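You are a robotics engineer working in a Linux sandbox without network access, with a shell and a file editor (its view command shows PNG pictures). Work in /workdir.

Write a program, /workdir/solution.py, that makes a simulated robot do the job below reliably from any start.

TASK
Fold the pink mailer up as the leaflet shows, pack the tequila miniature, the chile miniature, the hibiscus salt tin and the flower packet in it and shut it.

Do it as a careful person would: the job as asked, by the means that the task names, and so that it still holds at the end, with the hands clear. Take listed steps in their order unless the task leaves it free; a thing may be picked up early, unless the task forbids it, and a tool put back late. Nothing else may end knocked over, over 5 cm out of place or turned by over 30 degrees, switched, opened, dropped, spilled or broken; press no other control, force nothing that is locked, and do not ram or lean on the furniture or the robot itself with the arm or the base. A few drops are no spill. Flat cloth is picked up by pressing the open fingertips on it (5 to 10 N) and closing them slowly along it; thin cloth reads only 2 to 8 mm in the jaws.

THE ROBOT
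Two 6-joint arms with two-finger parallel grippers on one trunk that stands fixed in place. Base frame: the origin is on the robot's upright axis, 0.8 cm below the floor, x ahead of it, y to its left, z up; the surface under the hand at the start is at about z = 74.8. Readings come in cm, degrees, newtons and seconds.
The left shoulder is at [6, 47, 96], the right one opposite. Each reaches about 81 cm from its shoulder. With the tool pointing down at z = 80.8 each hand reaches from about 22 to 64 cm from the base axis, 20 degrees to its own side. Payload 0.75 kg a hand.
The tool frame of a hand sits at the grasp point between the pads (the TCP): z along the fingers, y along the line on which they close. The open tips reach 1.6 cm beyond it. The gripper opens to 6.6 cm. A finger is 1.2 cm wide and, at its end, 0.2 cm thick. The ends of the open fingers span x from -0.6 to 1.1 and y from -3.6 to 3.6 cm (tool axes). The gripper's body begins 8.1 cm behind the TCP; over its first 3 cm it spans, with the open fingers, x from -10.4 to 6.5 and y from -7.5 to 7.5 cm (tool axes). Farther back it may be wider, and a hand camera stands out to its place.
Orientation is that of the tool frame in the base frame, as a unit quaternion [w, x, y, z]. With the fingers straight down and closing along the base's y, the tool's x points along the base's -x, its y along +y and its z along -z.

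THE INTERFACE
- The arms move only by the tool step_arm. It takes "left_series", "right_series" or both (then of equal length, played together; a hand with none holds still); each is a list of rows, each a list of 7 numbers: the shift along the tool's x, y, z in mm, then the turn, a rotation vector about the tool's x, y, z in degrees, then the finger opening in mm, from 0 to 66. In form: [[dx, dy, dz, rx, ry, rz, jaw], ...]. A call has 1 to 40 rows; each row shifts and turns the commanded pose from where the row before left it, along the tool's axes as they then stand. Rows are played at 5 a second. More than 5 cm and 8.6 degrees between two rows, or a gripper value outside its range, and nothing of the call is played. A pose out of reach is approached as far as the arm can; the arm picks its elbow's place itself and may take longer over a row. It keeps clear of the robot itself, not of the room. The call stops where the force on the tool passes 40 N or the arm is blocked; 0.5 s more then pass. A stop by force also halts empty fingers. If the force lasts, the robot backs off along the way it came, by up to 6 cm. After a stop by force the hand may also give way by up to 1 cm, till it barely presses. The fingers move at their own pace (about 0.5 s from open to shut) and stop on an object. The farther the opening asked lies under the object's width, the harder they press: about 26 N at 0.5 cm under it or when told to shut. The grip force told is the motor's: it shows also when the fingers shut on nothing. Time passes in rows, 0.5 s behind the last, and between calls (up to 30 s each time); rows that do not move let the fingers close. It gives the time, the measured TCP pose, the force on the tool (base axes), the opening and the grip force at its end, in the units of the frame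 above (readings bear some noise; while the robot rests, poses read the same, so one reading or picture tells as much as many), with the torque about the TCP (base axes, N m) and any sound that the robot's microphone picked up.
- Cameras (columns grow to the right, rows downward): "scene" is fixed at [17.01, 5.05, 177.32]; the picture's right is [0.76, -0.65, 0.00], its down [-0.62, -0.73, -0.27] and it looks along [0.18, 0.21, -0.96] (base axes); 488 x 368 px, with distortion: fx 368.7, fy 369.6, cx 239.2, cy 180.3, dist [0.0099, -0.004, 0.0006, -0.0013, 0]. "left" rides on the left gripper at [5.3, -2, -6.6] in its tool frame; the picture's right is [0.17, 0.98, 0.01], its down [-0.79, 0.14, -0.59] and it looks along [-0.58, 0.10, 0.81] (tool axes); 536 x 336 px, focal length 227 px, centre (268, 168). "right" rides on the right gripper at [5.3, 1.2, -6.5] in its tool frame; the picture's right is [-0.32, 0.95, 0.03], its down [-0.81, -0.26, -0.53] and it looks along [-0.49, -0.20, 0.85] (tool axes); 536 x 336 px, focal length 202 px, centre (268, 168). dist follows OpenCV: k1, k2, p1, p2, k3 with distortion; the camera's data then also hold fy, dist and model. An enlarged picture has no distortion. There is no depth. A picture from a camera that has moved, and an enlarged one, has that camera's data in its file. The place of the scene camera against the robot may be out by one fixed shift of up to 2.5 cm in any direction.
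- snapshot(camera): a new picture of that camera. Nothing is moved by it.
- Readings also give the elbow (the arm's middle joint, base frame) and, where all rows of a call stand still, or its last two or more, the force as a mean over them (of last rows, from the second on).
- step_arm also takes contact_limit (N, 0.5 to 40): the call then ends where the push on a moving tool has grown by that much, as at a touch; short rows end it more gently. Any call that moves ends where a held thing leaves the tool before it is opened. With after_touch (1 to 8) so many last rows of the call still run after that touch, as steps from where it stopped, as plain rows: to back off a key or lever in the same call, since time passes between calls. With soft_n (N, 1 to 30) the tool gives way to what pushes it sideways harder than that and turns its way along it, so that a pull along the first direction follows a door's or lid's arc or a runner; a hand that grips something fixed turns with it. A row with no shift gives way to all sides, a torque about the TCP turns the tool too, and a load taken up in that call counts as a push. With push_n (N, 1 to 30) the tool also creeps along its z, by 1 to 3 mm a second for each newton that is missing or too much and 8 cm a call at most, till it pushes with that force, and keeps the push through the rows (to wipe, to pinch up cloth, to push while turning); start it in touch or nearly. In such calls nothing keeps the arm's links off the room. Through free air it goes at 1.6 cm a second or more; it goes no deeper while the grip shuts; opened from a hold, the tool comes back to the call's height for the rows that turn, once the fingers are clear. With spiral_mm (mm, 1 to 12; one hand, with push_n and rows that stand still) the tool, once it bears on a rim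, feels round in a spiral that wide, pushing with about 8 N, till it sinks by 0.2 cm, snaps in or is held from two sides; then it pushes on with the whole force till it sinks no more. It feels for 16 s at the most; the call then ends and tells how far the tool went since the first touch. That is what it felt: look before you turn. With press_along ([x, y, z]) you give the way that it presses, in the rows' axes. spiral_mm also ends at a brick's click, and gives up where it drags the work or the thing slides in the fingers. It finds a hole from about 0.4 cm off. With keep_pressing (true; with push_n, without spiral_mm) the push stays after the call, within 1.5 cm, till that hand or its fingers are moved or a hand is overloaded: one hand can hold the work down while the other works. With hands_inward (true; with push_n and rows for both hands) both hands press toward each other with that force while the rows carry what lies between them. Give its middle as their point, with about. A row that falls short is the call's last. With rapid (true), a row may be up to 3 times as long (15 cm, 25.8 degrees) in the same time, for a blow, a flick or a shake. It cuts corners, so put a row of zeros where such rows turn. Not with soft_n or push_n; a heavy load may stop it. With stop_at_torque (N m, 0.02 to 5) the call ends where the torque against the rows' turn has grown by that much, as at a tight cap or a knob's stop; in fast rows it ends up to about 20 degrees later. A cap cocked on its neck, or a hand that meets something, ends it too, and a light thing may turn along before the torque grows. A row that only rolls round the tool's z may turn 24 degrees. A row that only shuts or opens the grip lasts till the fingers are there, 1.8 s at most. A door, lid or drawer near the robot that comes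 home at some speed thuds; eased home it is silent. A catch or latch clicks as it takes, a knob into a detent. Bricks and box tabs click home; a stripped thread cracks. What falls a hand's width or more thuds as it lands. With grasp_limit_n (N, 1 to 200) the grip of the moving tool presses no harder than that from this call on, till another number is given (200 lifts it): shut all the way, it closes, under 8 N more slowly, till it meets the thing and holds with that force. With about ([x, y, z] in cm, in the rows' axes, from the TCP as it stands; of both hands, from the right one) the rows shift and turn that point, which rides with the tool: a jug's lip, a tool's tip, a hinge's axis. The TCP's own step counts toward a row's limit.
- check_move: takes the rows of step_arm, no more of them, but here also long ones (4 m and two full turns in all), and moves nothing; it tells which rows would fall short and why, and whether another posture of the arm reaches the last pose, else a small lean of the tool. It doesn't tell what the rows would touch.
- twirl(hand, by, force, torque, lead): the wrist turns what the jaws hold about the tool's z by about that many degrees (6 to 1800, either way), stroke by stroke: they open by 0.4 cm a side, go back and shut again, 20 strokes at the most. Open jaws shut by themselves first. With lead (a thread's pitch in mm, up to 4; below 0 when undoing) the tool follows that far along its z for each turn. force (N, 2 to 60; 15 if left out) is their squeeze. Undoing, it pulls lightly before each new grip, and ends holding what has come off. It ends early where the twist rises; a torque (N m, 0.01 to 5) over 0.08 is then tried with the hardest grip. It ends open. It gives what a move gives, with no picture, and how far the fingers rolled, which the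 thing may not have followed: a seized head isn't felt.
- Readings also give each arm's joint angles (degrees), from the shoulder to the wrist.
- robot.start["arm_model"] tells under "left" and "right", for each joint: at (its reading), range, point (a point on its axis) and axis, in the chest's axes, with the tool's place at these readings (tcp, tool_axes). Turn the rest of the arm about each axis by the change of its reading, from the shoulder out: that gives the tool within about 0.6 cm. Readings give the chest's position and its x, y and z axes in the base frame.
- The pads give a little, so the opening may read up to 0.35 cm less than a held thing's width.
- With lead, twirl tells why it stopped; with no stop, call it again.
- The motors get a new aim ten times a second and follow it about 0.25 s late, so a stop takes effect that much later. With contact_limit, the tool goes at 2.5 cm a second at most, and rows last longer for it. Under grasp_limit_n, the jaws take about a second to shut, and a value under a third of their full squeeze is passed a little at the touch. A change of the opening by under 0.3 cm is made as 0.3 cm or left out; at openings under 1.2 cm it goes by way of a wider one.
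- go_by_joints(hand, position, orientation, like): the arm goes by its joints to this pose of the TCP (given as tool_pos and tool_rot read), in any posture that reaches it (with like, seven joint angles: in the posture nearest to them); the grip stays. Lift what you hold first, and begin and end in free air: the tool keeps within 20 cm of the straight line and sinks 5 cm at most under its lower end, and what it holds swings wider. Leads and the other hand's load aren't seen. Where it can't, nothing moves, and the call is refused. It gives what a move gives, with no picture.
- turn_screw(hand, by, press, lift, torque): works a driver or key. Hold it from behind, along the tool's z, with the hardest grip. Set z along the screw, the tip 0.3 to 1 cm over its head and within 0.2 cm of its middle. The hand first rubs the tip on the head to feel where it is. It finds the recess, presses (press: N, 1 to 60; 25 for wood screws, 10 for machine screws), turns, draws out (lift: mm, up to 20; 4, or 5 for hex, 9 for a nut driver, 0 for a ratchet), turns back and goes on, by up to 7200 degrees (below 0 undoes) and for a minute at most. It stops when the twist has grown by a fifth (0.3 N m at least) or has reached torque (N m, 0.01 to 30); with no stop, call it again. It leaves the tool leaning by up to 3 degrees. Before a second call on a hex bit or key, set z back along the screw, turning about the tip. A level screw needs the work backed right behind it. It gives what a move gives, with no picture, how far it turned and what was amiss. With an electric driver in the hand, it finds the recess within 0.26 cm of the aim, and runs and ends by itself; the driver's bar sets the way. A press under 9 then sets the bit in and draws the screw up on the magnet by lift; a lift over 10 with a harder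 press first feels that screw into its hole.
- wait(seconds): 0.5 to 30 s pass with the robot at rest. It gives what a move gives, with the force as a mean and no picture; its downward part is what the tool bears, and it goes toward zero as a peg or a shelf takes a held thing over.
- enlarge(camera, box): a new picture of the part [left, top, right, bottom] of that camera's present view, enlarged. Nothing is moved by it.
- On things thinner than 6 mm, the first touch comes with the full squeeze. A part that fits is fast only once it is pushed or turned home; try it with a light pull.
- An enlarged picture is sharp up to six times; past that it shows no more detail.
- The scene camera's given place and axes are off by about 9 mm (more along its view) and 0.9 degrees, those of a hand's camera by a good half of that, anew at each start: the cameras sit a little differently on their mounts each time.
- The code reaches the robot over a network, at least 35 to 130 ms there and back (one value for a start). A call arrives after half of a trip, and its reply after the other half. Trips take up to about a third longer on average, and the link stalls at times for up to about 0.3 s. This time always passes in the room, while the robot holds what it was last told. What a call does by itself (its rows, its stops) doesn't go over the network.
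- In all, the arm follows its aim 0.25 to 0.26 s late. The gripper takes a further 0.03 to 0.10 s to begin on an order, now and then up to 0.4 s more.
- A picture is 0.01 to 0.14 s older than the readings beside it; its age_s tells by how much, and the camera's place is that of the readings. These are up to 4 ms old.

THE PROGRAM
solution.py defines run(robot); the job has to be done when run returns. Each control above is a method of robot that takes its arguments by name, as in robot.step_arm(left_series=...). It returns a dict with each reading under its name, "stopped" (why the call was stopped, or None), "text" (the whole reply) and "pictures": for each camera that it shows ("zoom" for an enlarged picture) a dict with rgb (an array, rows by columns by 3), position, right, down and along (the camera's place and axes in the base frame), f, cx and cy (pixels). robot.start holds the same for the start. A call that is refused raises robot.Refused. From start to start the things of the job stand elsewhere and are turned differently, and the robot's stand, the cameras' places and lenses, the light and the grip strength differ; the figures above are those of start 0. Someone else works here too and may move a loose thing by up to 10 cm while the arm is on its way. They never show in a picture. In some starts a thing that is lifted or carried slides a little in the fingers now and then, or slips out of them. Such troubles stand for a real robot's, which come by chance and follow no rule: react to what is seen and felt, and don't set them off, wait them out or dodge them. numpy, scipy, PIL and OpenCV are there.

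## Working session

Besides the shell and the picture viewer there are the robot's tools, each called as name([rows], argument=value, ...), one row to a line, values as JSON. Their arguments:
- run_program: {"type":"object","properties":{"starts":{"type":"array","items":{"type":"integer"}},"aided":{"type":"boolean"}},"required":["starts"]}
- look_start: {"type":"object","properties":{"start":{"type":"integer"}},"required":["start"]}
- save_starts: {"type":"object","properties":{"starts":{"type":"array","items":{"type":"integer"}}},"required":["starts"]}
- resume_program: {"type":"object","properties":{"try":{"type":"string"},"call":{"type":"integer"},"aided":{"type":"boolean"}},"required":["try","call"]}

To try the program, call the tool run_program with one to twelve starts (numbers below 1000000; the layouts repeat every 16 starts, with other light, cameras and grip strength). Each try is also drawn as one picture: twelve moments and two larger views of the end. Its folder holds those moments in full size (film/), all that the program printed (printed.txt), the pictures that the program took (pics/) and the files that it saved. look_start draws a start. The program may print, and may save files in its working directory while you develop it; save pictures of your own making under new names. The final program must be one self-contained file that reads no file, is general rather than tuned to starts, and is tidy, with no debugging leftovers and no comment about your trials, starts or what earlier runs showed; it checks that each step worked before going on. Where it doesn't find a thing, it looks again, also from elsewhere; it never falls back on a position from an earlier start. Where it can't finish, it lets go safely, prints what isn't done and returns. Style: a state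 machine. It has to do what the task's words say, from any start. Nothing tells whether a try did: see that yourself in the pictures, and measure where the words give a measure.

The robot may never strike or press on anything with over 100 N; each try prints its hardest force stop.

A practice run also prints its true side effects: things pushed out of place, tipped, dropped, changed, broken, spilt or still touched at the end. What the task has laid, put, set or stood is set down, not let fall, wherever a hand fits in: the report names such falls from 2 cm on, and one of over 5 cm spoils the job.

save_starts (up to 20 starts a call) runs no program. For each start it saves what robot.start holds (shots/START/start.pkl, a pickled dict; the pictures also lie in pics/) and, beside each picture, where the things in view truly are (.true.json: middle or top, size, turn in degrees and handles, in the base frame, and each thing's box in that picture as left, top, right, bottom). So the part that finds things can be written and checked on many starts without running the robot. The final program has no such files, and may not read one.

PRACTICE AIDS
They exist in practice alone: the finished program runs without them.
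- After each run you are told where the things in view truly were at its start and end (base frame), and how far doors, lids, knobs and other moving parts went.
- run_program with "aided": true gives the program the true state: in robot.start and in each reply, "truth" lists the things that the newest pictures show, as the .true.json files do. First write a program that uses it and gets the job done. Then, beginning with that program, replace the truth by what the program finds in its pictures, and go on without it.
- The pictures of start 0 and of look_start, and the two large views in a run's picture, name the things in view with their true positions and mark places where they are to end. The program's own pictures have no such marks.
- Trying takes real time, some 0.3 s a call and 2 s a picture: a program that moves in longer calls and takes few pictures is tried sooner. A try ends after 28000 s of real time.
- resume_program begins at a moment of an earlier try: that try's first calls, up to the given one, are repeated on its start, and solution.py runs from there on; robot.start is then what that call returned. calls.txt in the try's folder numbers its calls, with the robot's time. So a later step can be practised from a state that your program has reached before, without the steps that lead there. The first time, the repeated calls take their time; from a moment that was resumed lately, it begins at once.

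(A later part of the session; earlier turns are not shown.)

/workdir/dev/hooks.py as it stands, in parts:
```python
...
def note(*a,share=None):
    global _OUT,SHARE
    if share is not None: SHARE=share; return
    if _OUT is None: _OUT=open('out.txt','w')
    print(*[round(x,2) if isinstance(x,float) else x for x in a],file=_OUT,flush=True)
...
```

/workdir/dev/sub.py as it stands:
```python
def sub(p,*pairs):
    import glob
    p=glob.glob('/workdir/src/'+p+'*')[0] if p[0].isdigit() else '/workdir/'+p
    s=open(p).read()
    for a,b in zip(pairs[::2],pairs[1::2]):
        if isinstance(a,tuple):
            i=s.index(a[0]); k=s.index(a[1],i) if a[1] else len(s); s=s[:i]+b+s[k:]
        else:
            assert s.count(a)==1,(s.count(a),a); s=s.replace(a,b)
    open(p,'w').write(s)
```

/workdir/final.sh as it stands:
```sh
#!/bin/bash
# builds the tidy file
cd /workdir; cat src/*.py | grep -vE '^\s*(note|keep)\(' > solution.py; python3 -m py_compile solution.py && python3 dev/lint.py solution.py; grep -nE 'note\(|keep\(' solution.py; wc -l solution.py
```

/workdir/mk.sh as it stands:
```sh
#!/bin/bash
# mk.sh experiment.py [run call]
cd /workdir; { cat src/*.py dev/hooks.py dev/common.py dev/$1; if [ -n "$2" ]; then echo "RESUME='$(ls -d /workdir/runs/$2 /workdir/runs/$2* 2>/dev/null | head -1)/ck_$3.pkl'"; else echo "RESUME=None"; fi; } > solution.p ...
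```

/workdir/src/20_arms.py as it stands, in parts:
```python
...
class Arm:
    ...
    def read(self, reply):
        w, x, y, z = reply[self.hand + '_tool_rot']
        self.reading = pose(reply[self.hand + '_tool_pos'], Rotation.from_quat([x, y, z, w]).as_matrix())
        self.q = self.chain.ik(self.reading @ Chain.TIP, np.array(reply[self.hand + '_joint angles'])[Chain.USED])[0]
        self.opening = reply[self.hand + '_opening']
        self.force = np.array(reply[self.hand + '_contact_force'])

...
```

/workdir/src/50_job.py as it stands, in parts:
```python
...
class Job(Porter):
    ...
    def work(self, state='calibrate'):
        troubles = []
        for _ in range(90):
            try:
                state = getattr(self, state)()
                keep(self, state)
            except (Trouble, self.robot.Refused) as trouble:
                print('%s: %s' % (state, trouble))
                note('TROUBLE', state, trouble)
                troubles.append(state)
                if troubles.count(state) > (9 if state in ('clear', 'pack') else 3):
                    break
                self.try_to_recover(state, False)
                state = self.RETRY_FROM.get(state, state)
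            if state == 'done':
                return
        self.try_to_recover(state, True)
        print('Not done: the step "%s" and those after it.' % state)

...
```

```bash
cd /workdir && sed -n 303,335p src/50_job.py; cat dev/hooks.py dev/common.py dev/x30.py; grep "===" runs/084_start210/out.txt
```

```text
                self.trace(left, (19, 5.9, 10, 180, 32, 0, 3))
            self.look()

    def front_ear(self):
        left = self.left
        if self.worker is left:
            self.steady()
        elif not left.duty:
            self.anchor(left, (4, -5.9, 2.5, 180, 70, 180, 0))
            self.look(held={'front wall': 90})
        self.fold_ear('front ear', -1, (185, 172, 168), 50)
        if left.duty:
            self.unpinch(left)
            self.look(held={'front wall': 88})
        return 'back_ear'

    def back_ear(self):
        self.steady()
        self.fold_ear('back ear', 1, (178, 170, 158), 35)
        return 'raise_side'

    @staticmethod
    def side_key(x, z, elevation=90, roll=-90, jaw=0, force=0):
        return x, -1.5, z, 180, elevation, roll, jaw, 0, 0, -force

    def roll_key(self, angle):
        """One fingertip on the inner wall, which points so far below level, and the other beside the outer wall."""
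        radius, elevation = np.interp(angle, (15, 60, 72, 90), (5, 5.3, 5.2, 4.6)), np.interp(angle, (0, 35), (76, 90))
        x = 9.2 - radius * cos(angle) - 0.3 * sin(angle)
        return self.side_key(x, 6 - radius * sin(angle) + 0.2 * cos(angle), elevation, jaw=np.interp(angle, (0, 30), (10.8, 10)) - x)

    def raise_side(self):
        """Raise the outer wall against the ears and lay the inner wall over them."""

# ---- development only
import pickle, os, time, traceback, glob
np.set_printoptions(precision=2,suppress=True,linewidth=220)
_OUT=None; LOG=[]; DRY=False
def note(*a,share=None):
    global _OUT,SHARE
    if share is not None: SHARE=share; return
    if _OUT is None: _OUT=open('out.txt','w')
    print(*[round(x,2) if isinstance(x,float) else x for x in a],file=_OUT,flush=True)
class Spy:
    def __init__(s,robot): s.r=robot; s.start=robot.start; s.Refused=robot.Refused; s.n=0; s.truth={}; s.fresh={}; s.clock=0; s.tag=''; s.job=None; s.eat(robot.start)
    def eat(s,r):
        s.clock=r.get('clock',s.clock); s.fresh={t['name'].replace('pink mailer ',''):t for t in r.get('truth') or []}; s.truth.update(s.fresh)
    def __getattr__(s,name):
        def call(**k):
            s.n+=1; r=getattr(s.r,name)(**k); s.eat(r)
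            for l in r['text'].split('\n'):
                if ('reach' in l or not l.startswith(('left','right','clock','chest','stops so','hardest'))) and name not in('snapshot','enlarge','check_move') : note('   >>',s.n,l)
            for c,p in (r.get('pictures') or {}).items():
                j=s.job; cam=k.get('camera',c)
                LOG.append(dict(tag=f'{s.tag} #{s.n}',cam=cam,pic=p,truth=dict(s.fresh),box=(j.box.place,dict(j.box.angles)) if hasattr(j,'box') else None,fix=getattr(j,'scene_fix',None),
                   arms={a.hand:dict(q=a.q+a.offset,tip=a.tip,opening=a.opening,camera=a.camera(p) if a.hand==cam else None) for a in j.arms}))
            return r
        return call
def short(n): return ''.join(w[0] for w in n.split()).upper() if n!='lid' else 'LID'
def angles(j): return ' '.join(f"{short(n)}={t['now']:.0f}" for n,t in sorted(j.robot.fresh.items()) if 'now' in t and abs(t['now'])>=1)
def state(j,tag=''):
    B=inv(j.box.place); t=j.robot.fresh.get('pink mailer')
    note(f'[{j.robot.n} {j.robot.clock:.0f}s] {tag}:',*[f"{a.hand[0]} {apply(B,a.tip[:3,3]).round(1)} e{(B[:3,:3]@(a.tip[:3,3]-a.aim[:3,3])).round(1)}" for a in j.arms if abs(a.goal-REST[a.hand]).max()>8],'|',angles(j),'|',*((t['centre'],t['yaw'],t['tilt']) if t else ()))
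def peek(j,tag,cams=('scene',),at=(0,3,4),half=25):
    old=j.robot.tag; j.robot.tag=tag; fresh={}
    for c in cams:
        if c=='scene':
            sc=j.robot.start['pictures']['scene']; C=inv(j.scene_fix@camera_pose(sc)); p=apply(C@j.box.place,at); u=pixels(sc,p); w=half*sc['f']/p[2]
            j.robot.enlarge(camera='scene',box=[int(v) for v in np.clip([u[0]-w,u[1]-w*.75,u[0]+w,u[1]+w*.75],0,[488,368,488,368])])
        else: j.robot.snapshot(camera=c)
        fresh.update(j.robot.fresh)
    j.robot.fresh=fresh; state(j,tag); j.robot.tag=old
def keep(j,name):
    d=dict(j.__dict__); r=d.pop('robot'); arms=[dict(a.__dict__,chain=None) for a in d.pop('arms')]; d['load']=None; d['worker']=getattr(d.get('worker'),'hand','right'); d.pop('left'); d.pop('right'); d['box']=(j.box.place,j.box.angles); d['items']=[i.__dict__ for i in j.items]; d['room']=j.room.__dict__
    pickle.dump((d,arms,r.start,name),open(f'ck_{r.n}.pkl','wb')); note(f'=== {name} at call {r.n}, {r.clock:.0f}s, cpu {time.process_time():.0f}')
    if name==STOP: raise SystemError('stop')
def old_room(d):
    i=3 if len(d['low'])==4 else 2
    return Room(d['turn'],d['near'],d['right'],d['left'],(heading(d['axes'][i][:,0]),d['low'][i,0],d['high'][i,0]))
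def restore(robot,path):
    d,arms,start,name=pickle.load(open(path,'rb')); now=robot.start; robot.start=start; robot.n=int(path.split('_')[-1][:-4])
    j=Job(robot); j.__dict__.update(d); j.box=Mailer(*j.box) if isinstance(j.box,tuple) else Mailer(j.box)
    j.room=old_room(d['room']); j.items=things()
    for i,s in zip(j.items,d['items']): i.__dict__.update(s)
    for a,s in zip(j.arms,arms):
        s.pop('chain'); a.__dict__.update(s)
        if 'duty' not in s and a.push[2]<-5: a.stay()
    j.worker=getattr(j,d.get('worker','right'))
    if 'locked' not in d: j.locked=[n for h in HANDS if j.box.angles[h+' inner wall']>75 for n in OPEN_BOX if not n.startswith(HANDS[h=='left'])]
    if name!='explore': j.choose_spots()
    return j,name
def run(robot):
    robot=Spy(robot)
    try:
        j,name=restore(robot,RESUME) if RESUME else (Job(robot),'calibrate')
        robot.job=j; experiment(j,name)
    except Exception: note(traceback.format_exc())
    finally:
        for e in LOG: e['pic']=dict(e['pic'])
        pickle.dump(LOG,open('log.pkl','wb')); pickle.dump(MOT,open('mot.pkl','wb'))
PIV={'front wall':(0,-5.9),'back wall':(0,5.9),'left outer wall':(-9.87,0),'right outer wall':(9.87,0)}
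FLAT={'left wall top':(-15.93,0),'right wall top':(15.93,0),'left inner wall':(-16.62,0),'right inner wall':(16.62,0)}
def true_box(T):
    m=T['pink mailer']; P=[((0,0),m['centre'])]+[(p,T[n]['pivot']) for n,p in PIV.items() if n in T]
    P+=[(p,T[n]['pivot']) for n,p in FLAT.items() if n in T and T[n]['pivot'][2]<m['centre'][2]+.6]
    ax=[(n,heading(T[n]['axis'])) for n in T if 'axis' in T[n] and (n in PIV or n in FLAT or n in('lid','tuck flap'))]
    def f(x):
        B=flat_pose(x[0],x[1],0,x[2])
        return np.r_[np.concatenate([(apply(B,(*a,0))-b)[:2] for a,b in P])/.03,(x[2]-m['yaw'])/.3,[wrap(x[2]-h,90)/.3 for n,h in ax[:1]]]
    x=least_squares(f,[*m['centre'][:2],m['yaw']]).x
    return flat_pose(x[0],x[1],0,x[2])
def see_truth(j,tag='see',cams=('scene',)):
    peek(j,tag,cams); T=true_box(j.robot.fresh)
    if not hasattr(j,'bridge'): j.bridge=j.box.place@inv(T)
    j.box=j.box.moved(j.bridge@T).bent({n:t['now'] for n,t in j.robot.fresh.items() if 'now' in t})
def closeup(j,arm,finger,tag,half=26):
    if DRY: return
    p=j.robot.start['pictures'][arm.hand]; u=pixels(p,apply(inv(arm.mount@twist(arm.mount_error)),Y*arm.side*finger*(arm.opening/2+.2)))
    j.robot.tag=tag; j.robot.enlarge(camera=arm.hand,box=[int(v) for v in (u[0]-half*1.4,u[1]-half,u[0]+half*1.4,u[1]+half)])

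MOT=[]
_take=Body.take
def take(self,reply):
    q0=[a.q for a in self.arms]; _take(self,reply)
    MOT.append([dict(n=self.robot.n,q0=p,q=a.q,cmd=a.chain.ik(a.told@Chain.TIP,a.q)[0],goal=a.goal-a.offset,lead=a.lead,bias=a.bias,play=a.play,push=a.push,force=a.force,torque=reply[a.hand+'_torque']) for a,p in zip(self.arms,q0)])
Body.take=take
_look=Sight.look
def look(j,loose=(),held=(),slack=1):
    named={**dict(held),**dict(loose)}
    if DRY: j.box=j.box.bent(named); return
    import sys; tag=sys._getframe(1).f_code.co_name; j.robot.tag=tag; n0=len(LOG); was=j.box; j.box=j.box.bent(named)
    try: _look(j,loose,held,slack)
    finally:
        j.robot.tag=''; fresh={}; err=''; A=j.box.angles
        for e in LOG[n0:]: fresh.update(e['truth']); e.update(look=n0,moved=dict(loose),slack=slack,locked=list(j.locked),fit=(j.box.place,dict(A)))
        if 'pink mailer' in fresh:
            T=true_box(fresh)
            if not hasattr(j,'bridge'): j.bridge=was.place@inv(T)
            j.real={**getattr(j,'real',was.angles),**{n:t['now'] for n,t in fresh.items() if 'now' in t}}
            for e in LOG[n0:]: e.update(true=(j.bridge@T,dict(j.real)))
            e=untwist(inv(j.bridge@T)@j.box.place); err=f'| err {e[0]:+.2f} {e[1]:+.2f} {e[5]:+.1f} '+' '.join(f'{short(n)}{v-j.real[n]:+.0f}' for n,v in A.items() if abs(v-j.real[n])>(3 if n in loose else 6) and n not in j.locked)
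        ch=' '.join(f"{short(n)}={v:.0f}" for n,v in A.items() if n in named or abs(v-was.angles[n])>=4)
        note(f'[{j.robot.n}] {tag}:',ch,'|',untwist(inv(was.place)@j.box.place)[[0,1,5]].round(1),f'{SHARE:.2f}',err)
Job.look=look
STOP=None
def experiment(j,name):
    j.work(globals().get('FIRST') or name)
FIRST=None
=== explore at call 41, 81s, cpu 8
=== clear at call 63, 110s, cpu 13
=== clear at call 82, 136s, cpu 15
=== clear at call 102, 163s, cpu 16
=== clear at call 120, 191s, cpu 19
=== place at call 120, 191s, cpu 20
=== place at call 170, 258s, cpu 23
=== lift_lid at call 170, 258s, cpu 23
=== front_wall at call 195, 292s, cpu 25
=== back_wall at call 227, 340s, cpu 34
=== turn at call 251, 420s, cpu 48
=== turn at call 274, 444s, cpu 49
=== front_ear at call 277, 444s, cpu 49
=== back_ear at call 300, 489s, cpu 52
=== raise_side at call 317, 538s, cpu 61
=== roll_side at call 347, 593s, cpu 71
```

```bash
cd /workdir && cat src/20_arms.py src/40_hands.py
```

```text
# ---------------------------------------------------------------- the arms

FREE = np.zeros(3)
STIFFNESS = vec(65, 350, 300, 50, 70, 15)    # N m per radian
REST = {'left': vec(8, -15, 105, 0, 88, 0), 'right': vec(52, -15, 100, 0, 88, 0)}

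# Balls (x, y, z, radius) that fill a finger and the rest of a hand, from the point between the fingertips.
FINGER = np.array([(side * x, y, z, r) for side in (-1, 1) for x, y, z, r in (
    (0.3, 0.2, -0.3, 0.3), (0.5, 0.4, -1.2, 0.5), (0.75, 0.7, -2.5, 0.7), (1.1, 1.1, -4.1, 0.9), (1.5, 1.4, -6, 1.1), (1.8, 1.3, -8, 1.3))])
PALM = np.array([(x, y, -11.2, 1.7) for x in (-1.9, 1.6) for y in (-6, -3, 0, 3, 6)]
                + [(-5, 0, -14, 2), (-8.4, 0, -13, 2.7), (-10.2, 0, -14.8, 2.6), (0, 0, -15, 3.6), (0, 0, -18.5, 3.2)])
LENS = np.array([(0, 0, -0.5, 1.4), (-0.5, 0, -3, 1.8)])
LIMBS = 12                                                  # balls along the forearm and the upper arm
STEM = vec(11, 10.4, 8.4, 7, 6, 5.5, 5.5, 5.5, 5.5, 5.5)    # radii of balls from the arm's foot to its elbow


class Arm:
    """One arm: its calibration, what it was last told and where it is."""

    def __init__(self, hand, start):
        self.hand = hand
        self.side = -1 if hand == 'left' else 1
        self.chain = Chain(start['arm_model'][hand], np.array(start['chest position']))
        self.shoulder = self.chain.points[1]
        self.offset = np.zeros(6)                             # true joint angles less read ones
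        self.mount_error = np.zeros(6)
        self.play = vec(0.25, 0.62, 0.42, 0.22, 0.15, 0.3)    # how far friction holds a joint back
        self.bias = vec(0, -0.3, 0.05, 0.1, -0.1, -0.05)      # how far it sags
        self.lead = np.zeros(6)                               # share of the play taken up, -1 to 1
        self.push = FREE
        self.jaw = 6.6
        self.duty = None                                      # the row by which it holds the mailer
        self.ground = 0                                       # how far above its known height it last felt the table
        self.read(start)
        self.mount = inv(self.chain.fk(self.q)) @ camera_pose(start['pictures'][hand])
        self.resync()

    def read(self, reply):
        w, x, y, z = reply[self.hand + '_tool_rot']
        self.reading = pose(reply[self.hand + '_tool_pos'], Rotation.from_quat([x, y, z, w]).as_matrix())
        self.q = self.chain.ik(self.reading @ Chain.TIP, np.array(reply[self.hand + '_joint angles'])[Chain.USED])[0]
        self.opening = reply[self.hand + '_opening']
        self.force = np.array(reply[self.hand + '_contact_force'])

    def resync(self):
        self.told, self.goal = self.reading, self.q + self.offset
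        self.lead, self.push = np.zeros(6), FREE

    @property
    def tip(self):
        return self.chain.fk(self.q + self.offset)

    @property
    def aim(self):
        return self.chain.fk(self.goal)

    @property
    def parked(self):
        return abs(self.goal - REST[self.hand])[:5].max() < 2

    def stay(self):
        self.duty = self.goal, self.jaw, self.push

    def camera(self, picture, q=None):
        q = self.q if q is None else q
        return self.chain.fk(q + self.offset) @ inv(self.chain.fk(q)) @ camera_pose(picture) @ twist(self.mount_error)

    def balls(self, q, jaw):
        """Centres and radii of balls that fill the fingers, the hand and the arm."""
        F, _, joints = self.chain.links(q)
        finger = FINGER + [0, jaw / 2, 0, 0]
        hand = np.vstack([finger, finger * [1, -1, 1, 1], PALM, LENS + [*self.mount[:3, 3], 0]])
        limbs = np.vstack([np.linspace(joints[4], joints[2], 8), np.linspace(joints[2], joints[1], 7)[1:5]])
        return np.vstack([apply(F, hand[:, :3]), limbs]), np.r_[hand[:, 3], np.full(len(limbs), 3.4)]

    def stem(self, q):
        return np.vstack([self.shoulder - 12 * Z, self.shoulder - 7 * Z, np.linspace(self.shoulder, self.chain.links(q)[2][2], 8)])

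    def strain(self, q):
        """How far beyond q the joints must be told to go for the tip to push with self.push."""
        F, axes, points = self.chain.links(q)
        return np.degrees(np.cross(axes, F[:3, 3] - points) @ self.push / 100 / STIFFNESS)

    def solve(self, T):
        """Joint angles for T with the elbow up and the wrist bent its usual way, or None."""
        q = vec(self.side * heading(T[:3, 3] - 21 * T[:3, 2] - self.shoulder), 20, 90, 0, 60, 0)
        for forearm in (0, 100, -100):
            q[3], q[5] = forearm, 0
            roll = np.clip(self.side * heading(self.chain.fk(q)[:3, :3].T @ T[:3, 0]), -160, 160)
            for q[5] in (roll, -roll):
                solution, miss = self.chain.ik(T, q)
                if miss < 0.05 and solution[4] > 0:
                    return solution
        return None

    def reach(self, T, near=None):
        """Joint angles for T; where the arm is too short for it, the hand leans toward the shoulder."""
        across = unit(np.cross(T[:3, 3] - self.shoulder, Z))
        for lean in np.arange(0, 13, 1.5):
            S = pose(T[:3, 3], rot(across * lean) @ T[:3, :3])
            q, miss = (self.solve(S), 0) if near is None else self.chain.ik(S, near)
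            if q is not None and miss < 0.2:
                return q
        raise Trouble('the %s hand cannot reach %s' % (self.hand, np.round(T[:3, 3], 1)))

    def line(self, poses, jaw=None, step=1.0, turn=6.0, after=None, push=FREE):
        """Rows (joint angles, opening, push) that take the tip straight from pose to pose."""
        q, opening = after[-1][:2] if after else (self.goal, self.jaw)
        rows, at = list(after or []), self.chain.fk(q)
        for T in poses:
            for S in between(at, T, step, turn):
                q = self.reach(S, q)
                rows.append((q, opening if jaw is None else jaw, push))
            at = T
        return rows

    def swing(self, q, jaw=None, after=None):
        """Rows that take the joints evenly to q."""
        q0, opening = after[-1][:2] if after else (self.goal, self.jaw)
        marks = [self.chain.fk(q0 + (q - q0) * t) for t in np.linspace(0, 1, 9)]
        steps = np.array([untwist(inv(a) @ b) for a, b in zip(marks, marks[1:])])
        n = max(1, math.ceil(8 * max(norm(steps[:, :3], axis=1).max() / 3, norm(steps[:, 3:], axis=1).max() / 7.5)))
        return list(after or []) + [(q0 + (q - q0) * t, opening if jaw is None else jaw, FREE) for t in np.arange(1, n + 1) / n]

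    def targets(self, rows):
        """The poses to ask for so that friction and sag leave the joints on the rows."""
        out = []
        for q, jaw, push in rows:
            self.lead = np.clip(self.lead + 5 * (q - self.goal) / self.play, np.minimum(-1, self.lead), np.maximum(1, self.lead))
            self.goal, self.jaw, self.push = q, jaw, push
            out.append((self.chain.fk(q - self.offset + self.bias + self.lead * self.play + self.strain(q)) @ inv(Chain.TIP), jaw))
        return out


def row(step, jaw):
    return [float(v) for v in (*step[:3] * 10, *step[3:], min(66, max(0, jaw * 10)))]


class Body:
    """Both arms and the link to the robot."""

    def __init__(self, robot):
        self.robot = robot
        self.left, self.right = self.arms = [Arm(hand, robot.start) for hand in HANDS]
        self.heard, self.load = '', None

    def take(self, reply):
        for arm in self.arms:
            arm.read(reply)
        self.heard += reply['text']

    def play(self, plan, **options):
        """Play {arm: rows} together."""
        count = max(len(rows) for rows in plan.values())
        targets = {arm: arm.targets(plan[arm] + plan[arm][-1:] * (count - len(plan[arm]))) if arm in plan else [(arm.told, arm.jaw)] * count
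                   for arm in self.arms}
        moving, done = list(plan), 0
        while done < count:
            series, ends = {arm: [] for arm in moving}, []
            for i in range(done, count):
                parts = max(len(between(arm.told, targets[arm][i][0], 4.8, 8.4)) for arm in moving)
                if len(ends) + parts > 40:
                    break
                ends += [i] * (parts - 1) + [i + 1]
                for arm in moving:
                    T, jaw = targets[arm][i]
                    for left in range(parts, 0, -1):
                        step = untwist(inv(arm.told) @ T) / left
                        arm.told = arm.told @ twist(step)
                        series[arm].append(row(step, jaw))
            reply = self.robot.step_arm(**{arm.hand + '_series': rows for arm, rows in series.items()}, **options)
            self.take(reply)
            stop, done = reply['stopped'], ends[-1]
            if stop and 'left the tool' in stop and not self.dropped():
                moving, done = self.arms, max(0, ends[int(re.search(r'row (\d+)', reply['text'])[1]) - 1] - 1)
                for arm in self.arms:
                    arm.told = arm.reading
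            elif stop or 'out of reach' in reply['text']:
                for arm in self.arms:
                    arm.resync()
                raise Trouble(stop or 'a pose is out of reach')

    def dropped(self):
        """Whether a hand that was carrying an item has lost it."""
        if self.load:
            self.wait(1.5)
        return self.load and self.load.opening < 3.2

    def move(self, arm, *poses, jaw=None, step=1.0, turn=6.0, push=FREE, **options):
        self.play({arm: arm.line(poses, jaw, step, turn, push=push)}, **options)

    def grip(self, arm, jaw, **options):
        self.play({arm: [(arm.goal, jaw, arm.push)] * 2}, **options)

    def relax(self, arm):
        """Stop pushing: tell the arm to stay where it is."""
        arm.goal, arm.lead, arm.duty = arm.q + arm.offset, np.zeros(6), None
        self.play({arm: [(arm.goal, arm.jaw, FREE)] * 2})

    def settle(self, arm):
        """In free air: make good what friction has kept the joints from doing."""
        for _ in range(3):
            if norm(arm.tip[:3, 3] - arm.aim[:3, 3]) < 0.15:
                break
            miss = (arm.goal - arm.offset - arm.q) / arm.play
            onward = np.clip(arm.lead + 0.8 * miss, -1.8, 1.8)
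            arm.lead = np.where(miss * arm.lead > 0, onward, np.clip(arm.lead + 5 * miss, -1, 1))
            self.play({arm: [(arm.goal, arm.jaw, FREE)]})

    def wait(self, seconds):
        self.take(self.robot.wait(seconds=seconds))

    def picture(self, camera):
        return self.robot.snapshot(camera=camera)['pictures'][camera]


# ---------------------------------------------------------------- moving about the mailer

class Hands(Body):
    """Moves in the mailer's frame.

    A key is (x, y, z, azimuth, elevation, roll, opening) and maybe a force to push with.
    It is written for the right hand and mirrored for the left."""

    def other(self, arm):
        return self.left if arm is self.right else self.right

    def gaps(self, arm, q, jaw):
        """The room between each ball of the arm and each kind of obstacle."""
        centres, radii = arm.balls(q, jaw)
        other = self.other(arm)
        theirs, their_radii = other.balls(other.goal, other.jaw)
        gaps = {'hand': (norm(centres[:, None] - theirs, axis=2) - their_radii).min(1),
                'own arm': np.r_[(norm(centres[:-LIMBS, None] - arm.stem(q), axis=2) - STEM).min(1), np.full(LIMBS, 99)],
                'mailer': self.box.distances(centres).min(0), 'table': centres[:, 2] - self.table}
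        gaps['room'] = self.room.distances(centres)
        for item in self.items:
            if item.loose:
                gaps[item.name] = item.distances(centres)
        return {name: gap - radii for name, gap in gaps.items()}

    def clearance(self, arm, q, jaw):
        return min(gap.min() for gap in self.gaps(arm, q, jaw).values())

    def ease(self, arm, T):
        """How far the arm would be from the room and the other arm with its tip at T; -9 out of reach."""
        q = arm.solve(T)
        gaps = {} if q is None else self.gaps(arm, q, 4)
        return min(1.4 * gaps['room'].min(), gaps['hand'].min(), q[2] / 5, q[4] / 3.7) if gaps else -9

    def route(self, arm, q, jaw):
        """Rows to the joint angles q that keep clear of everything known."""
        ends = (arm.goal, q)
        spare = [min(2.5, self.clearance(arm, end, jaw)) - 0.3 for end in ends]

        def length(way):
            return abs(np.diff(way, axis=0) * [1.2, 1.2, 1, 0.5, 0.5, 0.4]).max(1)

        def lack(way):
            marks = np.r_[0, np.cumsum(length(way) + 1e-6)]
            worst = 0
            for s in np.arange(1, marks[-1], 2.0):
                at = vec(*(np.interp(s, marks, joint) for joint in np.transpose(way)))
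                wanted = min(2.5, spare[0] + 0.1 * s, spare[1] + 0.1 * (marks[-1] - s))
                worst = max(worst, wanted - self.clearance(arm, at, jaw), 0.03 * (min(12, abs(q[4]), abs(arm.goal[4])) - abs(at[4])))
                if worst > best[0]:
                    break
            return worst

        def exits(end):
            T = arm.chain.fk(end)
            home = unit((arm.shoulder - T[:3, 3]) * [1, 1, 0])
            tries = [arm.chain.ik(shifted(T, by), end) for by in (5 * Z, -6 * T[:3, 2], 12 * Z, -14 * T[:3, 2], 8 * Z + 10 * home, 22 * Z + 5 * home)]
            return [[]] + [[at] for at, miss in tries if miss < 1]

        middles = [[], [REST[arm.hand]], [np.r_[REST[arm.hand][:5], (arm.goal[5] + q[5]) / 2]],
                   [np.r_[REST[arm.hand][:5], arm.goal[5]], np.r_[REST[arm.hand][:5], q[5]]]]
        outs, ins = exits(arm.goal), exits(q)
        best = (np.inf, None)
        for way in sorted(([arm.goal] + a + m + b + [q] for a in outs for m in middles for b in ins), key=lambda way: length(way).sum()):
            best = min(best, (lack(way), way), key=lambda pair: pair[0])
            if best[0] == 0:
                break
        if best[0] > 2:
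            raise Trouble('the %s hand finds no clear way' % arm.hand)
        rows = []
        for at in best[1][1:]:
            rows = arm.swing(at, jaw, rows)
        return rows + rows[-1:]

    def travel(self, arm, T, jaw=None):
        self.play({arm: self.route(arm, arm.reach(T), arm.jaw if jaw is None else jaw)})

    def park(self, *arms):
        for arm in arms or self.arms:
            if not arm.parked:
                self.play({arm: self.route(arm, np.r_[REST[arm.hand][:5], arm.goal[5]], arm.jaw)})

    def place_of(self, arm, key, finger=0):
        """The tip pose of a key; finger -1 or 1 puts the tip of that finger (by the tool's y) on its point."""
        x, y, z, azimuth, elevation, roll, jaw = key[:7]
        R = pointing(90 + arm.side * (azimuth - 90), elevation, arm.side * roll)
        return self.box.place @ pose((arm.side * x, y, z), R) @ pose(-Y * arm.side * finger * (jaw / 2 + 0.2))

    def tip_of(self, arm, finger=0):
        """Where a fingertip is, in the axes of the keys."""
        return apply(inv(self.box.place) @ arm.tip, Y * arm.side * finger * (arm.opening / 2 + 0.2)) * [arm.side, 1, 1]

    def go(self, arm, key, finger=0):
        self.travel(arm, self.place_of(arm, key, finger), key[6])

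    def rows(self, arm, keys, finger=0, step=1.0):
        keys = np.array([(*key, 0, 0, 0)[:10] for key in keys], float)
        axes = self.box.place[:3, :3] * [arm.side, 1, 1]
        rows = arm.line([self.place_of(arm, keys[0], finger)], keys[0, 6], step, push=axes @ keys[0, 7:])
        for a, b in zip(keys, keys[1:]):
            count = max(1, math.ceil(max(norm(b[:3] - a[:3]) / step, abs(b[3:6] - a[3:6]).max() / 6, abs(b[6] - a[6]) / 0.7)))
            for key in np.linspace(a, b, count + 1)[1:]:
                rows = arm.line([self.place_of(arm, key, finger)], key[6], 3 * step, 8, rows, axes @ key[7:])
        return rows

    def trace(self, arm, *keys, finger=0, step=1.0, **options):
        """Lead a fingertip through keys."""
        self.play({arm: self.rows(arm, keys, finger, step)}, **options)

    def hold(self, arm, x, y, attitude, force=17, jaw=6.0, brace=0):
        """Press the flat card onto the table with both fingertips, braced against a push from its front."""
        self.go(arm, (x, y, 2, *attitude, jaw))
        self.trace(arm, (x, y, 0.5, *attitude, jaw))
        self.settle(arm)
        pushes = [(0, -2), (0, -4), (0, -4), (0, -4), (0, -force / 2), (0, -force), (-brace, -force)]
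        self.trace(arm, *[(x, y, 0.1, *attitude, jaw, 0, *push) for push in pushes], step=0.2)
        arm.stay()

    def let_go(self, arm, up=2.0):
        self.relax(arm)
        self.move(arm, shifted(arm.aim, up * Z))

    def pinch(self, arm, T, jaw):
        """Take card between the fingers, coming along them."""
        self.travel(arm, T @ pose(-5 * Z), jaw)
        self.move(arm, T)
        self.settle(arm)
        self.grip(arm, 0)
        note('  pinch', arm.opening)
        if not 0.08 < arm.opening < 1.3:
            raise Trouble('the %s hand has missed the card' % arm.hand)

    def anchor(self, arm, key, jaw=3):
        """Take a wall and press the mailer onto the table by it."""
        self.pinch(arm, self.place_of(arm, key), jaw)
        self.move(arm, arm.aim, push=-8 * Z)
        arm.stay()

    def unpinch(self, arm, jaw=3, back=5):
        self.relax(arm)
        self.grip(arm, jaw, grasp_limit_n=200)
        self.move(arm, arm.aim @ pose(-back * Z))

    def on_panel(self, arm, name, angles, point, z, x):
        """A tip pose that rides with a panel, given on the flat blank by its point and its z and x axes."""
        mirror = vec(arm.side, 1, 1)
        z, x = mirror * z, mirror * x
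        return self.box.bent(angles).frames[name] @ pose(mirror * point, np.c_[x, np.cross(z, x), z])

    def scoop(self, arm, crease, length, attitude, jaw, angle, force, lift):
        """Bend up a flat panel by pushing on its cut edge with a fingertip, first on the table and then along its arc."""
        azimuth, finger = attitude[0], -np.sign(attitude[2]) * (jaw > 0)
        way = vec(cos(azimuth), sin(azimuth), 0)
        edge = vec(*crease, 0) - length * way

        def key(inward, z, push=0, press=0, lean=0):
            return (*(edge + inward * way + z * Z), *(attitude - lean * Y), jaw, *(push * way - press * Z))

        def arc(a):
            push = np.interp(a, (25, 45), (force, min(force, 12)))
            return key(length * (1 - cos(a)), length * sin(a) - CARD, push * cos(a) + lift * sin(a), push * sin(a) - lift * cos(a), max(0, a - 15) / 3)

        def tip():
            p = self.tip_of(arm, finger) - edge
            return vec(p @ way, p[2])

        self.go(arm, key(-0.6, 2), finger)
        inward = -0.55
        for _ in range(3):
            self.trace(arm, key(inward, 0.4), finger=finger)
            self.settle(arm)
            for depth in (-0.3, -0.45, -0.6):
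                self.trace(arm, key(inward, depth), finger=finger, step=0.2)
                note('  land', tip())
                if tip()[1] < -0.1 or tip()[0] > -0.25:
                    break
            if tip()[0] < -0.25:
                break
            inward -= tip()[0] + 0.6
        for ease in (0, 0.1, 0.2, 0.3):
            self.trace(arm, key(0, depth + ease, 5 + 8 * ease, 2), finger=finger)
            note('  edge', tip())
            if tip()[0] > -0.15:
                break
        self.trace(arm, key(0, depth, 5, 7), finger=finger)
        note('  seat', tip())
        arm.ground = np.clip(tip()[1] + CARD, 0, 0.2)
        rise = [arc(a) for a in np.linspace(0, angle, 10)[1:]]
        self.trace(arm, key(0, depth, force, 4), *rise, finger=finger, step=length / 36)
        note('  up', tip(), norm(tip() - [length, 0]) - length)
        self.trace(arm, rise[-1][:7], key(0, length * sin(angle) - 1, lean=6), key(-1.5, 3), finger=finger)


def behind(crease, azimuth, length, radius, angle, face=0, lift=0.3):
    """Where a fingertip is that pushes a panel, creased on the table, toward azimuth.

    Up to the slope of the finger's face the panel's edge rests on that face; from there on the tip touches."""
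    way, steep = vec(cos(azimuth), sin(azimuth), 0), max(angle, face)

    def out(a):
        return sin(a) * Z - cos(a) * way

    return vec(*crease, -CARD / 2) + length * out(angle) - (length - radius) * out(steep) + lift * out(steep - 90)


def offset(key, *by):
    return np.r_[np.add(key[:3], by), key[3:]]
```

```bash
cd /workdir && cat > /tmp/e.py <<'EOF'
exec(open('/workdir/dev/sub.py').read())
sub('50',"""            except (Trouble, self.robot.Refused) as trouble:
                print('%s: %s' % (state, trouble))
                note('TROUBLE', state, trouble)
""","""            except Exception as trouble:
                print('%s: %s' % (state, trouble))
                note('TROUBLE', state, trouble if isinstance(trouble, Trouble) else traceback.format_exc())
""","""            except (Trouble, self.robot.Refused) as trouble:
                print('recovering: %s' % trouble)
                note('TROUBLE recovering', trouble)
""","""            except Exception as trouble:
                print('recovering: %s' % trouble)
                note('TROUBLE recovering', trouble if isinstance(trouble, Trouble) else traceback.format_exc())
""")
EOF
python3 /tmp/e.py; sed -i "s/raise SystemError('stop')/raise KeyboardInterrupt('stop')/; s/    except Exception: note(traceback.format_exc())/    except (Exception, KeyboardInterrupt): note(traceback.format_exc())/" dev/hooks.py; grep -n "ahead" src/*.py | head; grep -n "def unload" -A22 src/44_porter.py; ./final.sh
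```

```text
src/31_view.py:54:            ahead = corners[:, 2] > 1
src/31_view.py:55:            if not ahead.all():
src/31_view.py:56:                a, b = corners[ahead][:, None], corners[~ahead][None]
src/31_view.py:57:                corners = np.vstack([corners[ahead], (a + (b - a) * ((a[..., 2:] - 1) / (a - b)[..., 2:])).reshape(-1, 3)])
src/36_track.py:51:    before, ahead = first_hits(box, view.origin, points - 2 * pixel * across)
126:    def unload(self, arm):
127-        """Bring an item whose carrying was cut short down to the table, if it is still held."""
128-        self.load = None
129-        x, y, z = self.tip_of(arm)
130-        if arm.opening > 0.8 and not (self.box.holds(arm.aim) and z < 5 and self.box.angles['front wall'] > 45):
131-            clear = shifted(arm.aim, self.box.place[:3, 0] * arm.side * max(0, 17 - x) * (z > 5))
132-            self.move(arm, clear, shifted(clear, (0.3 - z) * Z), step=0.6)
133-
134-    def free_spot(self, arm, item, G, busy):
135-        """The nearest pose for the item that is off the busy points and easy to take it from."""
136-        points = lattice(np.arange(22, 60, 1.5), np.arange(-26, 58, 1.5), self.table).reshape(-1, 3)
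137-        points = points[(self.room.distances(points) > 3.5) & (self.room.inland(points) > 3) & (norm(points - arm.shoulder, axis=1) < 68)]
138-        points = [p for p in sorted(points, key=lambda p: norm(p - item.place[:3, 3])) if norm(busy - p, axis=1).min() > 3.6]
139-        for margin, ease in ((3, 1.8), (2.3, 0.9), (1.6, 0.6)):
140-            for p in points:
141-                for turn in (0, 30, -30, 60, -60, 90, -90):
142-                    place = pose(p, rot(Z * turn) @ item.place[:3, :3])
143-                    if (min(item.distances(busy, place).min(), self.space(item, place)) > margin and self.reaches(arm, place @ G, 6.6, item) > 0.6
144-                            and self.room_to_pack(item, place) > ease):
145-                        return place
146-        raise Trouble('there is no free spot for the ' + item.name)
147-
148-    def set_aside(self, item, busy):
unused ahead in visible_edges
unused function run
unused y in unload
unused global run
attribute box ravel 1304
2215 solution.py
```

```bash
cd /workdir && sed -i 's/    before, ahead = first_hits(box, view.origin, points - 2 \* pixel \* across)/    before, _ = first_hits(box, view.origin, points - 2 * pixel * across)/' src/36_track.py && sed -i '129s/x, y, z = /x, _, z = /' src/44_porter.py && ./final.sh && ./mk.sh x30.py 084_start210 300 && tail -3 solution.py
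```

```text
unused function run
unused global run
attribute box ravel 1304
2215 solution.py
    j.work(globals().get('FIRST') or name)
FIRST=None
RESUME='/workdir/runs/084_start210/ck_300.pkl'
```

resume_program(try="084_start210", call=300, aided=true)

```text
start 210: the program ran to its end; ended at 1040 s after 319 calls; force stops 0; side effects: none; picture: runs/090_start210/film.png
truly, at the start (base frame, cm): pink mailer middle [33.3, 10.9, 75.0], turned -62.0 degrees; tequila miniature middle [39.2, 41.6, 75.7], turned 13.0 degrees; pink mailer inside top [33.7, 11.1, 75.1], turned -62.0 degrees; chile miniature middle [47.6, -13.5, 75.7], turned 60.0 degrees; hibiscus salt tin middle [55.8, 39.6, 75.8], turned -11.0 degrees; flower packet middle [30.3, -12.3, 75.8], turned -153.0 degrees; pink mailer right outer wall middle [39.5, -0.4, 75.0], turned to -0.0 degrees (shut 90.0, open 0.0); pink mailer right front ear middle [31.3, -3.9, 75.0], turned to -0.0 degrees (shut 90.0, open 0.0); pink mailer right wall top middle [41.1, -3.4, 75.0], turned to 0.0 degrees (shut 90.0, open 0.0); pink mailer right inner wall middle [42.7, -6.3, 75.0], turned to 0.0 degrees (shut 90.0, open 0.0); pink mailer front wall middle [25.5, 6.7, 75.0], turned to 0.0 degrees (shut 90.0, open 0.0); pink mailer right back ear middle [46.8, 4.5, 75.0], turned to 0.0 degrees (shut 90.0, open 0.0); pink mailer back wall middle [41.2, 15.2, 75.0], turned to -0.0 degrees (shut 90.0, open 0.0); pink mailer right lid wing middle [54.2, 9.8, 75.0], turned to 0.0 degrees (shut 90.0, open 0.0); pink mailer lid middle [48.9, 19.4, 75.0], turned to -0.0 degrees (shut 90.0, open 0.0); pink mailer left outer wall middle [27.2, 22.3, 75.0], turned to -0.0 degrees (shut 90.0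, open 0.0)
truly, at the end (base frame, cm): pink mailer middle [36.6, 7.2, 75.0], turned -96.0 degrees; pink mailer left wall top middle [37.6, 16.6, 81.1], turned to 84.6 degrees (shut 90.0, open 0.0); pink mailer right wall top middle [35.6, -2.3, 81.2], turned to 80.6 degrees (shut 90.0, open 0.0); pink mailer left outer wall middle [37.6, 17.0, 78.1], turned to 89.6 degrees (shut 90.0, open 0.0); pink mailer left inner wall middle [37.6, 16.2, 78.2], turned to 94.7 degrees (shut 90.0, open 0.0); pink mailer right outer wall middle [35.6, -2.6, 78.1], turned to 89.6 degrees (shut 90.0, open 0.0); pink mailer right lid wing middle [35.7, -1.5, 78.6], turned to 89.0 degrees (shut 90.0, open 0.0); pink mailer right inner wall middle [35.7, -1.9, 78.2], turned to 98.6 degrees (shut 90.0, open 0.0); vodka bottle middle [36.7, -54.7, 93.3], turned -120.0 degrees; pink mailer lid middle [36.6, 7.2, 80.9], turned to 91.1 degrees (shut 90.0, open 0.0); pink mailer front wall middle [30.7, 7.8, 78.0], turned to 89.2 degrees (shut 90.0, open 0.0); pink mailer tuck flap middle [31.0, 7.7, 77.9], turned to 88.5 degrees (shut 90.0, open 0.0)
truly, parts that move: pink mailer right outer wall turns from 90 (shut) to 0 (open) degrees: -0 at the start, -0 to 90.4 on the way, 89.6 at the end; pink mailer right front ear turns from 90 (shut) to 0 (open) degrees: -0 at the start, -18.2 to 151.1 on the way, 89.5 at the end; pink mailer right wall top turns from 90 (shut) to 0 (open) degrees: 0 at the start, -0.8 to 99.1 on the way, 80.6 at the end; pink mailer right inner wall turns from 90 (shut) to 0 (open) degrees: 0 at the start, 0 to 100.7 on the way, 98.6 at the end; pink mailer front wall turns from 90 (shut) to 0 (open) degrees: 0 at the start, 0 to 144.3 on the way, 89.2 at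 the end; pink mailer right back ear turns from 90 (shut) to 0 (open) degrees: 0 at the start, -16.5 to 149.2 on the way, 89.5 at the end; pink mailer back wall turns from 90 (shut) to 0 (open) degrees: -0 at the start, -0.1 to 143.4 on the way, 91.2 at the end; pink mailer right lid wing turns from 90 (shut) to 0 (open) degrees: 0 at the start, -1 to 91.3 on the way, 89 at the end
```

```bash
cd /workdir && grep -E "===|TROUBLE|click|wall |tilt|drag|iron|pressed|wings" runs/090_start210/out.txt | cut -c1-150; cat runs/090_start210/printed.txt; ./mk.sh x30.py; mkdir -p old/v10; cp src/* old/v10/
```

```text
=== raise_side at call 317, 530s, cpu 4
  iron [ 8.38 -1.26  5.34] [ 1.6 -0.2  6.9]
=== roll_side at call 346, 585s, cpu 14
  wall 2.13 [ 9.21 -1.02  1.8 ]
   >> 350 heard: click, click
  tilt 0.84 [ 9.89 -1.09  1.85]
  drag 0.95 [ 9.85 -0.97  0.57]
  clicks 2
=== front_ear at call 365, 612s, cpu 16
=== back_ear at call 386, 649s, cpu 18
=== raise_side at call 393, 675s, cpu 20
  iron [ 8.28 -1.04  5.65] [ 2.8 -0.5  7.4]
=== roll_side at call 422, 729s, cpu 29
  wall 0.84 [ 9.59 -0.84  1.71]
   >> 427 heard: click, click
  drag 0.95 [ 9.64 -0.99  0.57]
  clicks 2
=== shift_box at call 440, 753s, cpu 30
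=== pack at call 452, 765s, cpu 31
=== pack at call 475, 800s, cpu 32
=== pack at call 498, 833s, cpu 33
=== pack at call 522, 867s, cpu 34
=== pack at call 545, 903s, cpu 35
=== wings at call 549, 907s, cpu 35
  wings [0.19, 0.19]
[556] wings:  | [ 0.2 -0.   0.7] 0.60 | err +0.03 +0.14 +0.2 
  wings [0.19, 0.19]
[560] wings: LID=49 LLW=90 RLW=88 | [0.  0.4 0.4] 0.52 | err -0.04 +0.03 +0.4 LID+57
=== tuck at call 560, 923s, cpu 36
=== lead_in at call 598, 984s, cpu 43
=== shut at call 607, 1007s, cpu 45
  pressed [ 0.38 -1.9   5.94]
=== done at call 619, 1040s, cpu 47
```

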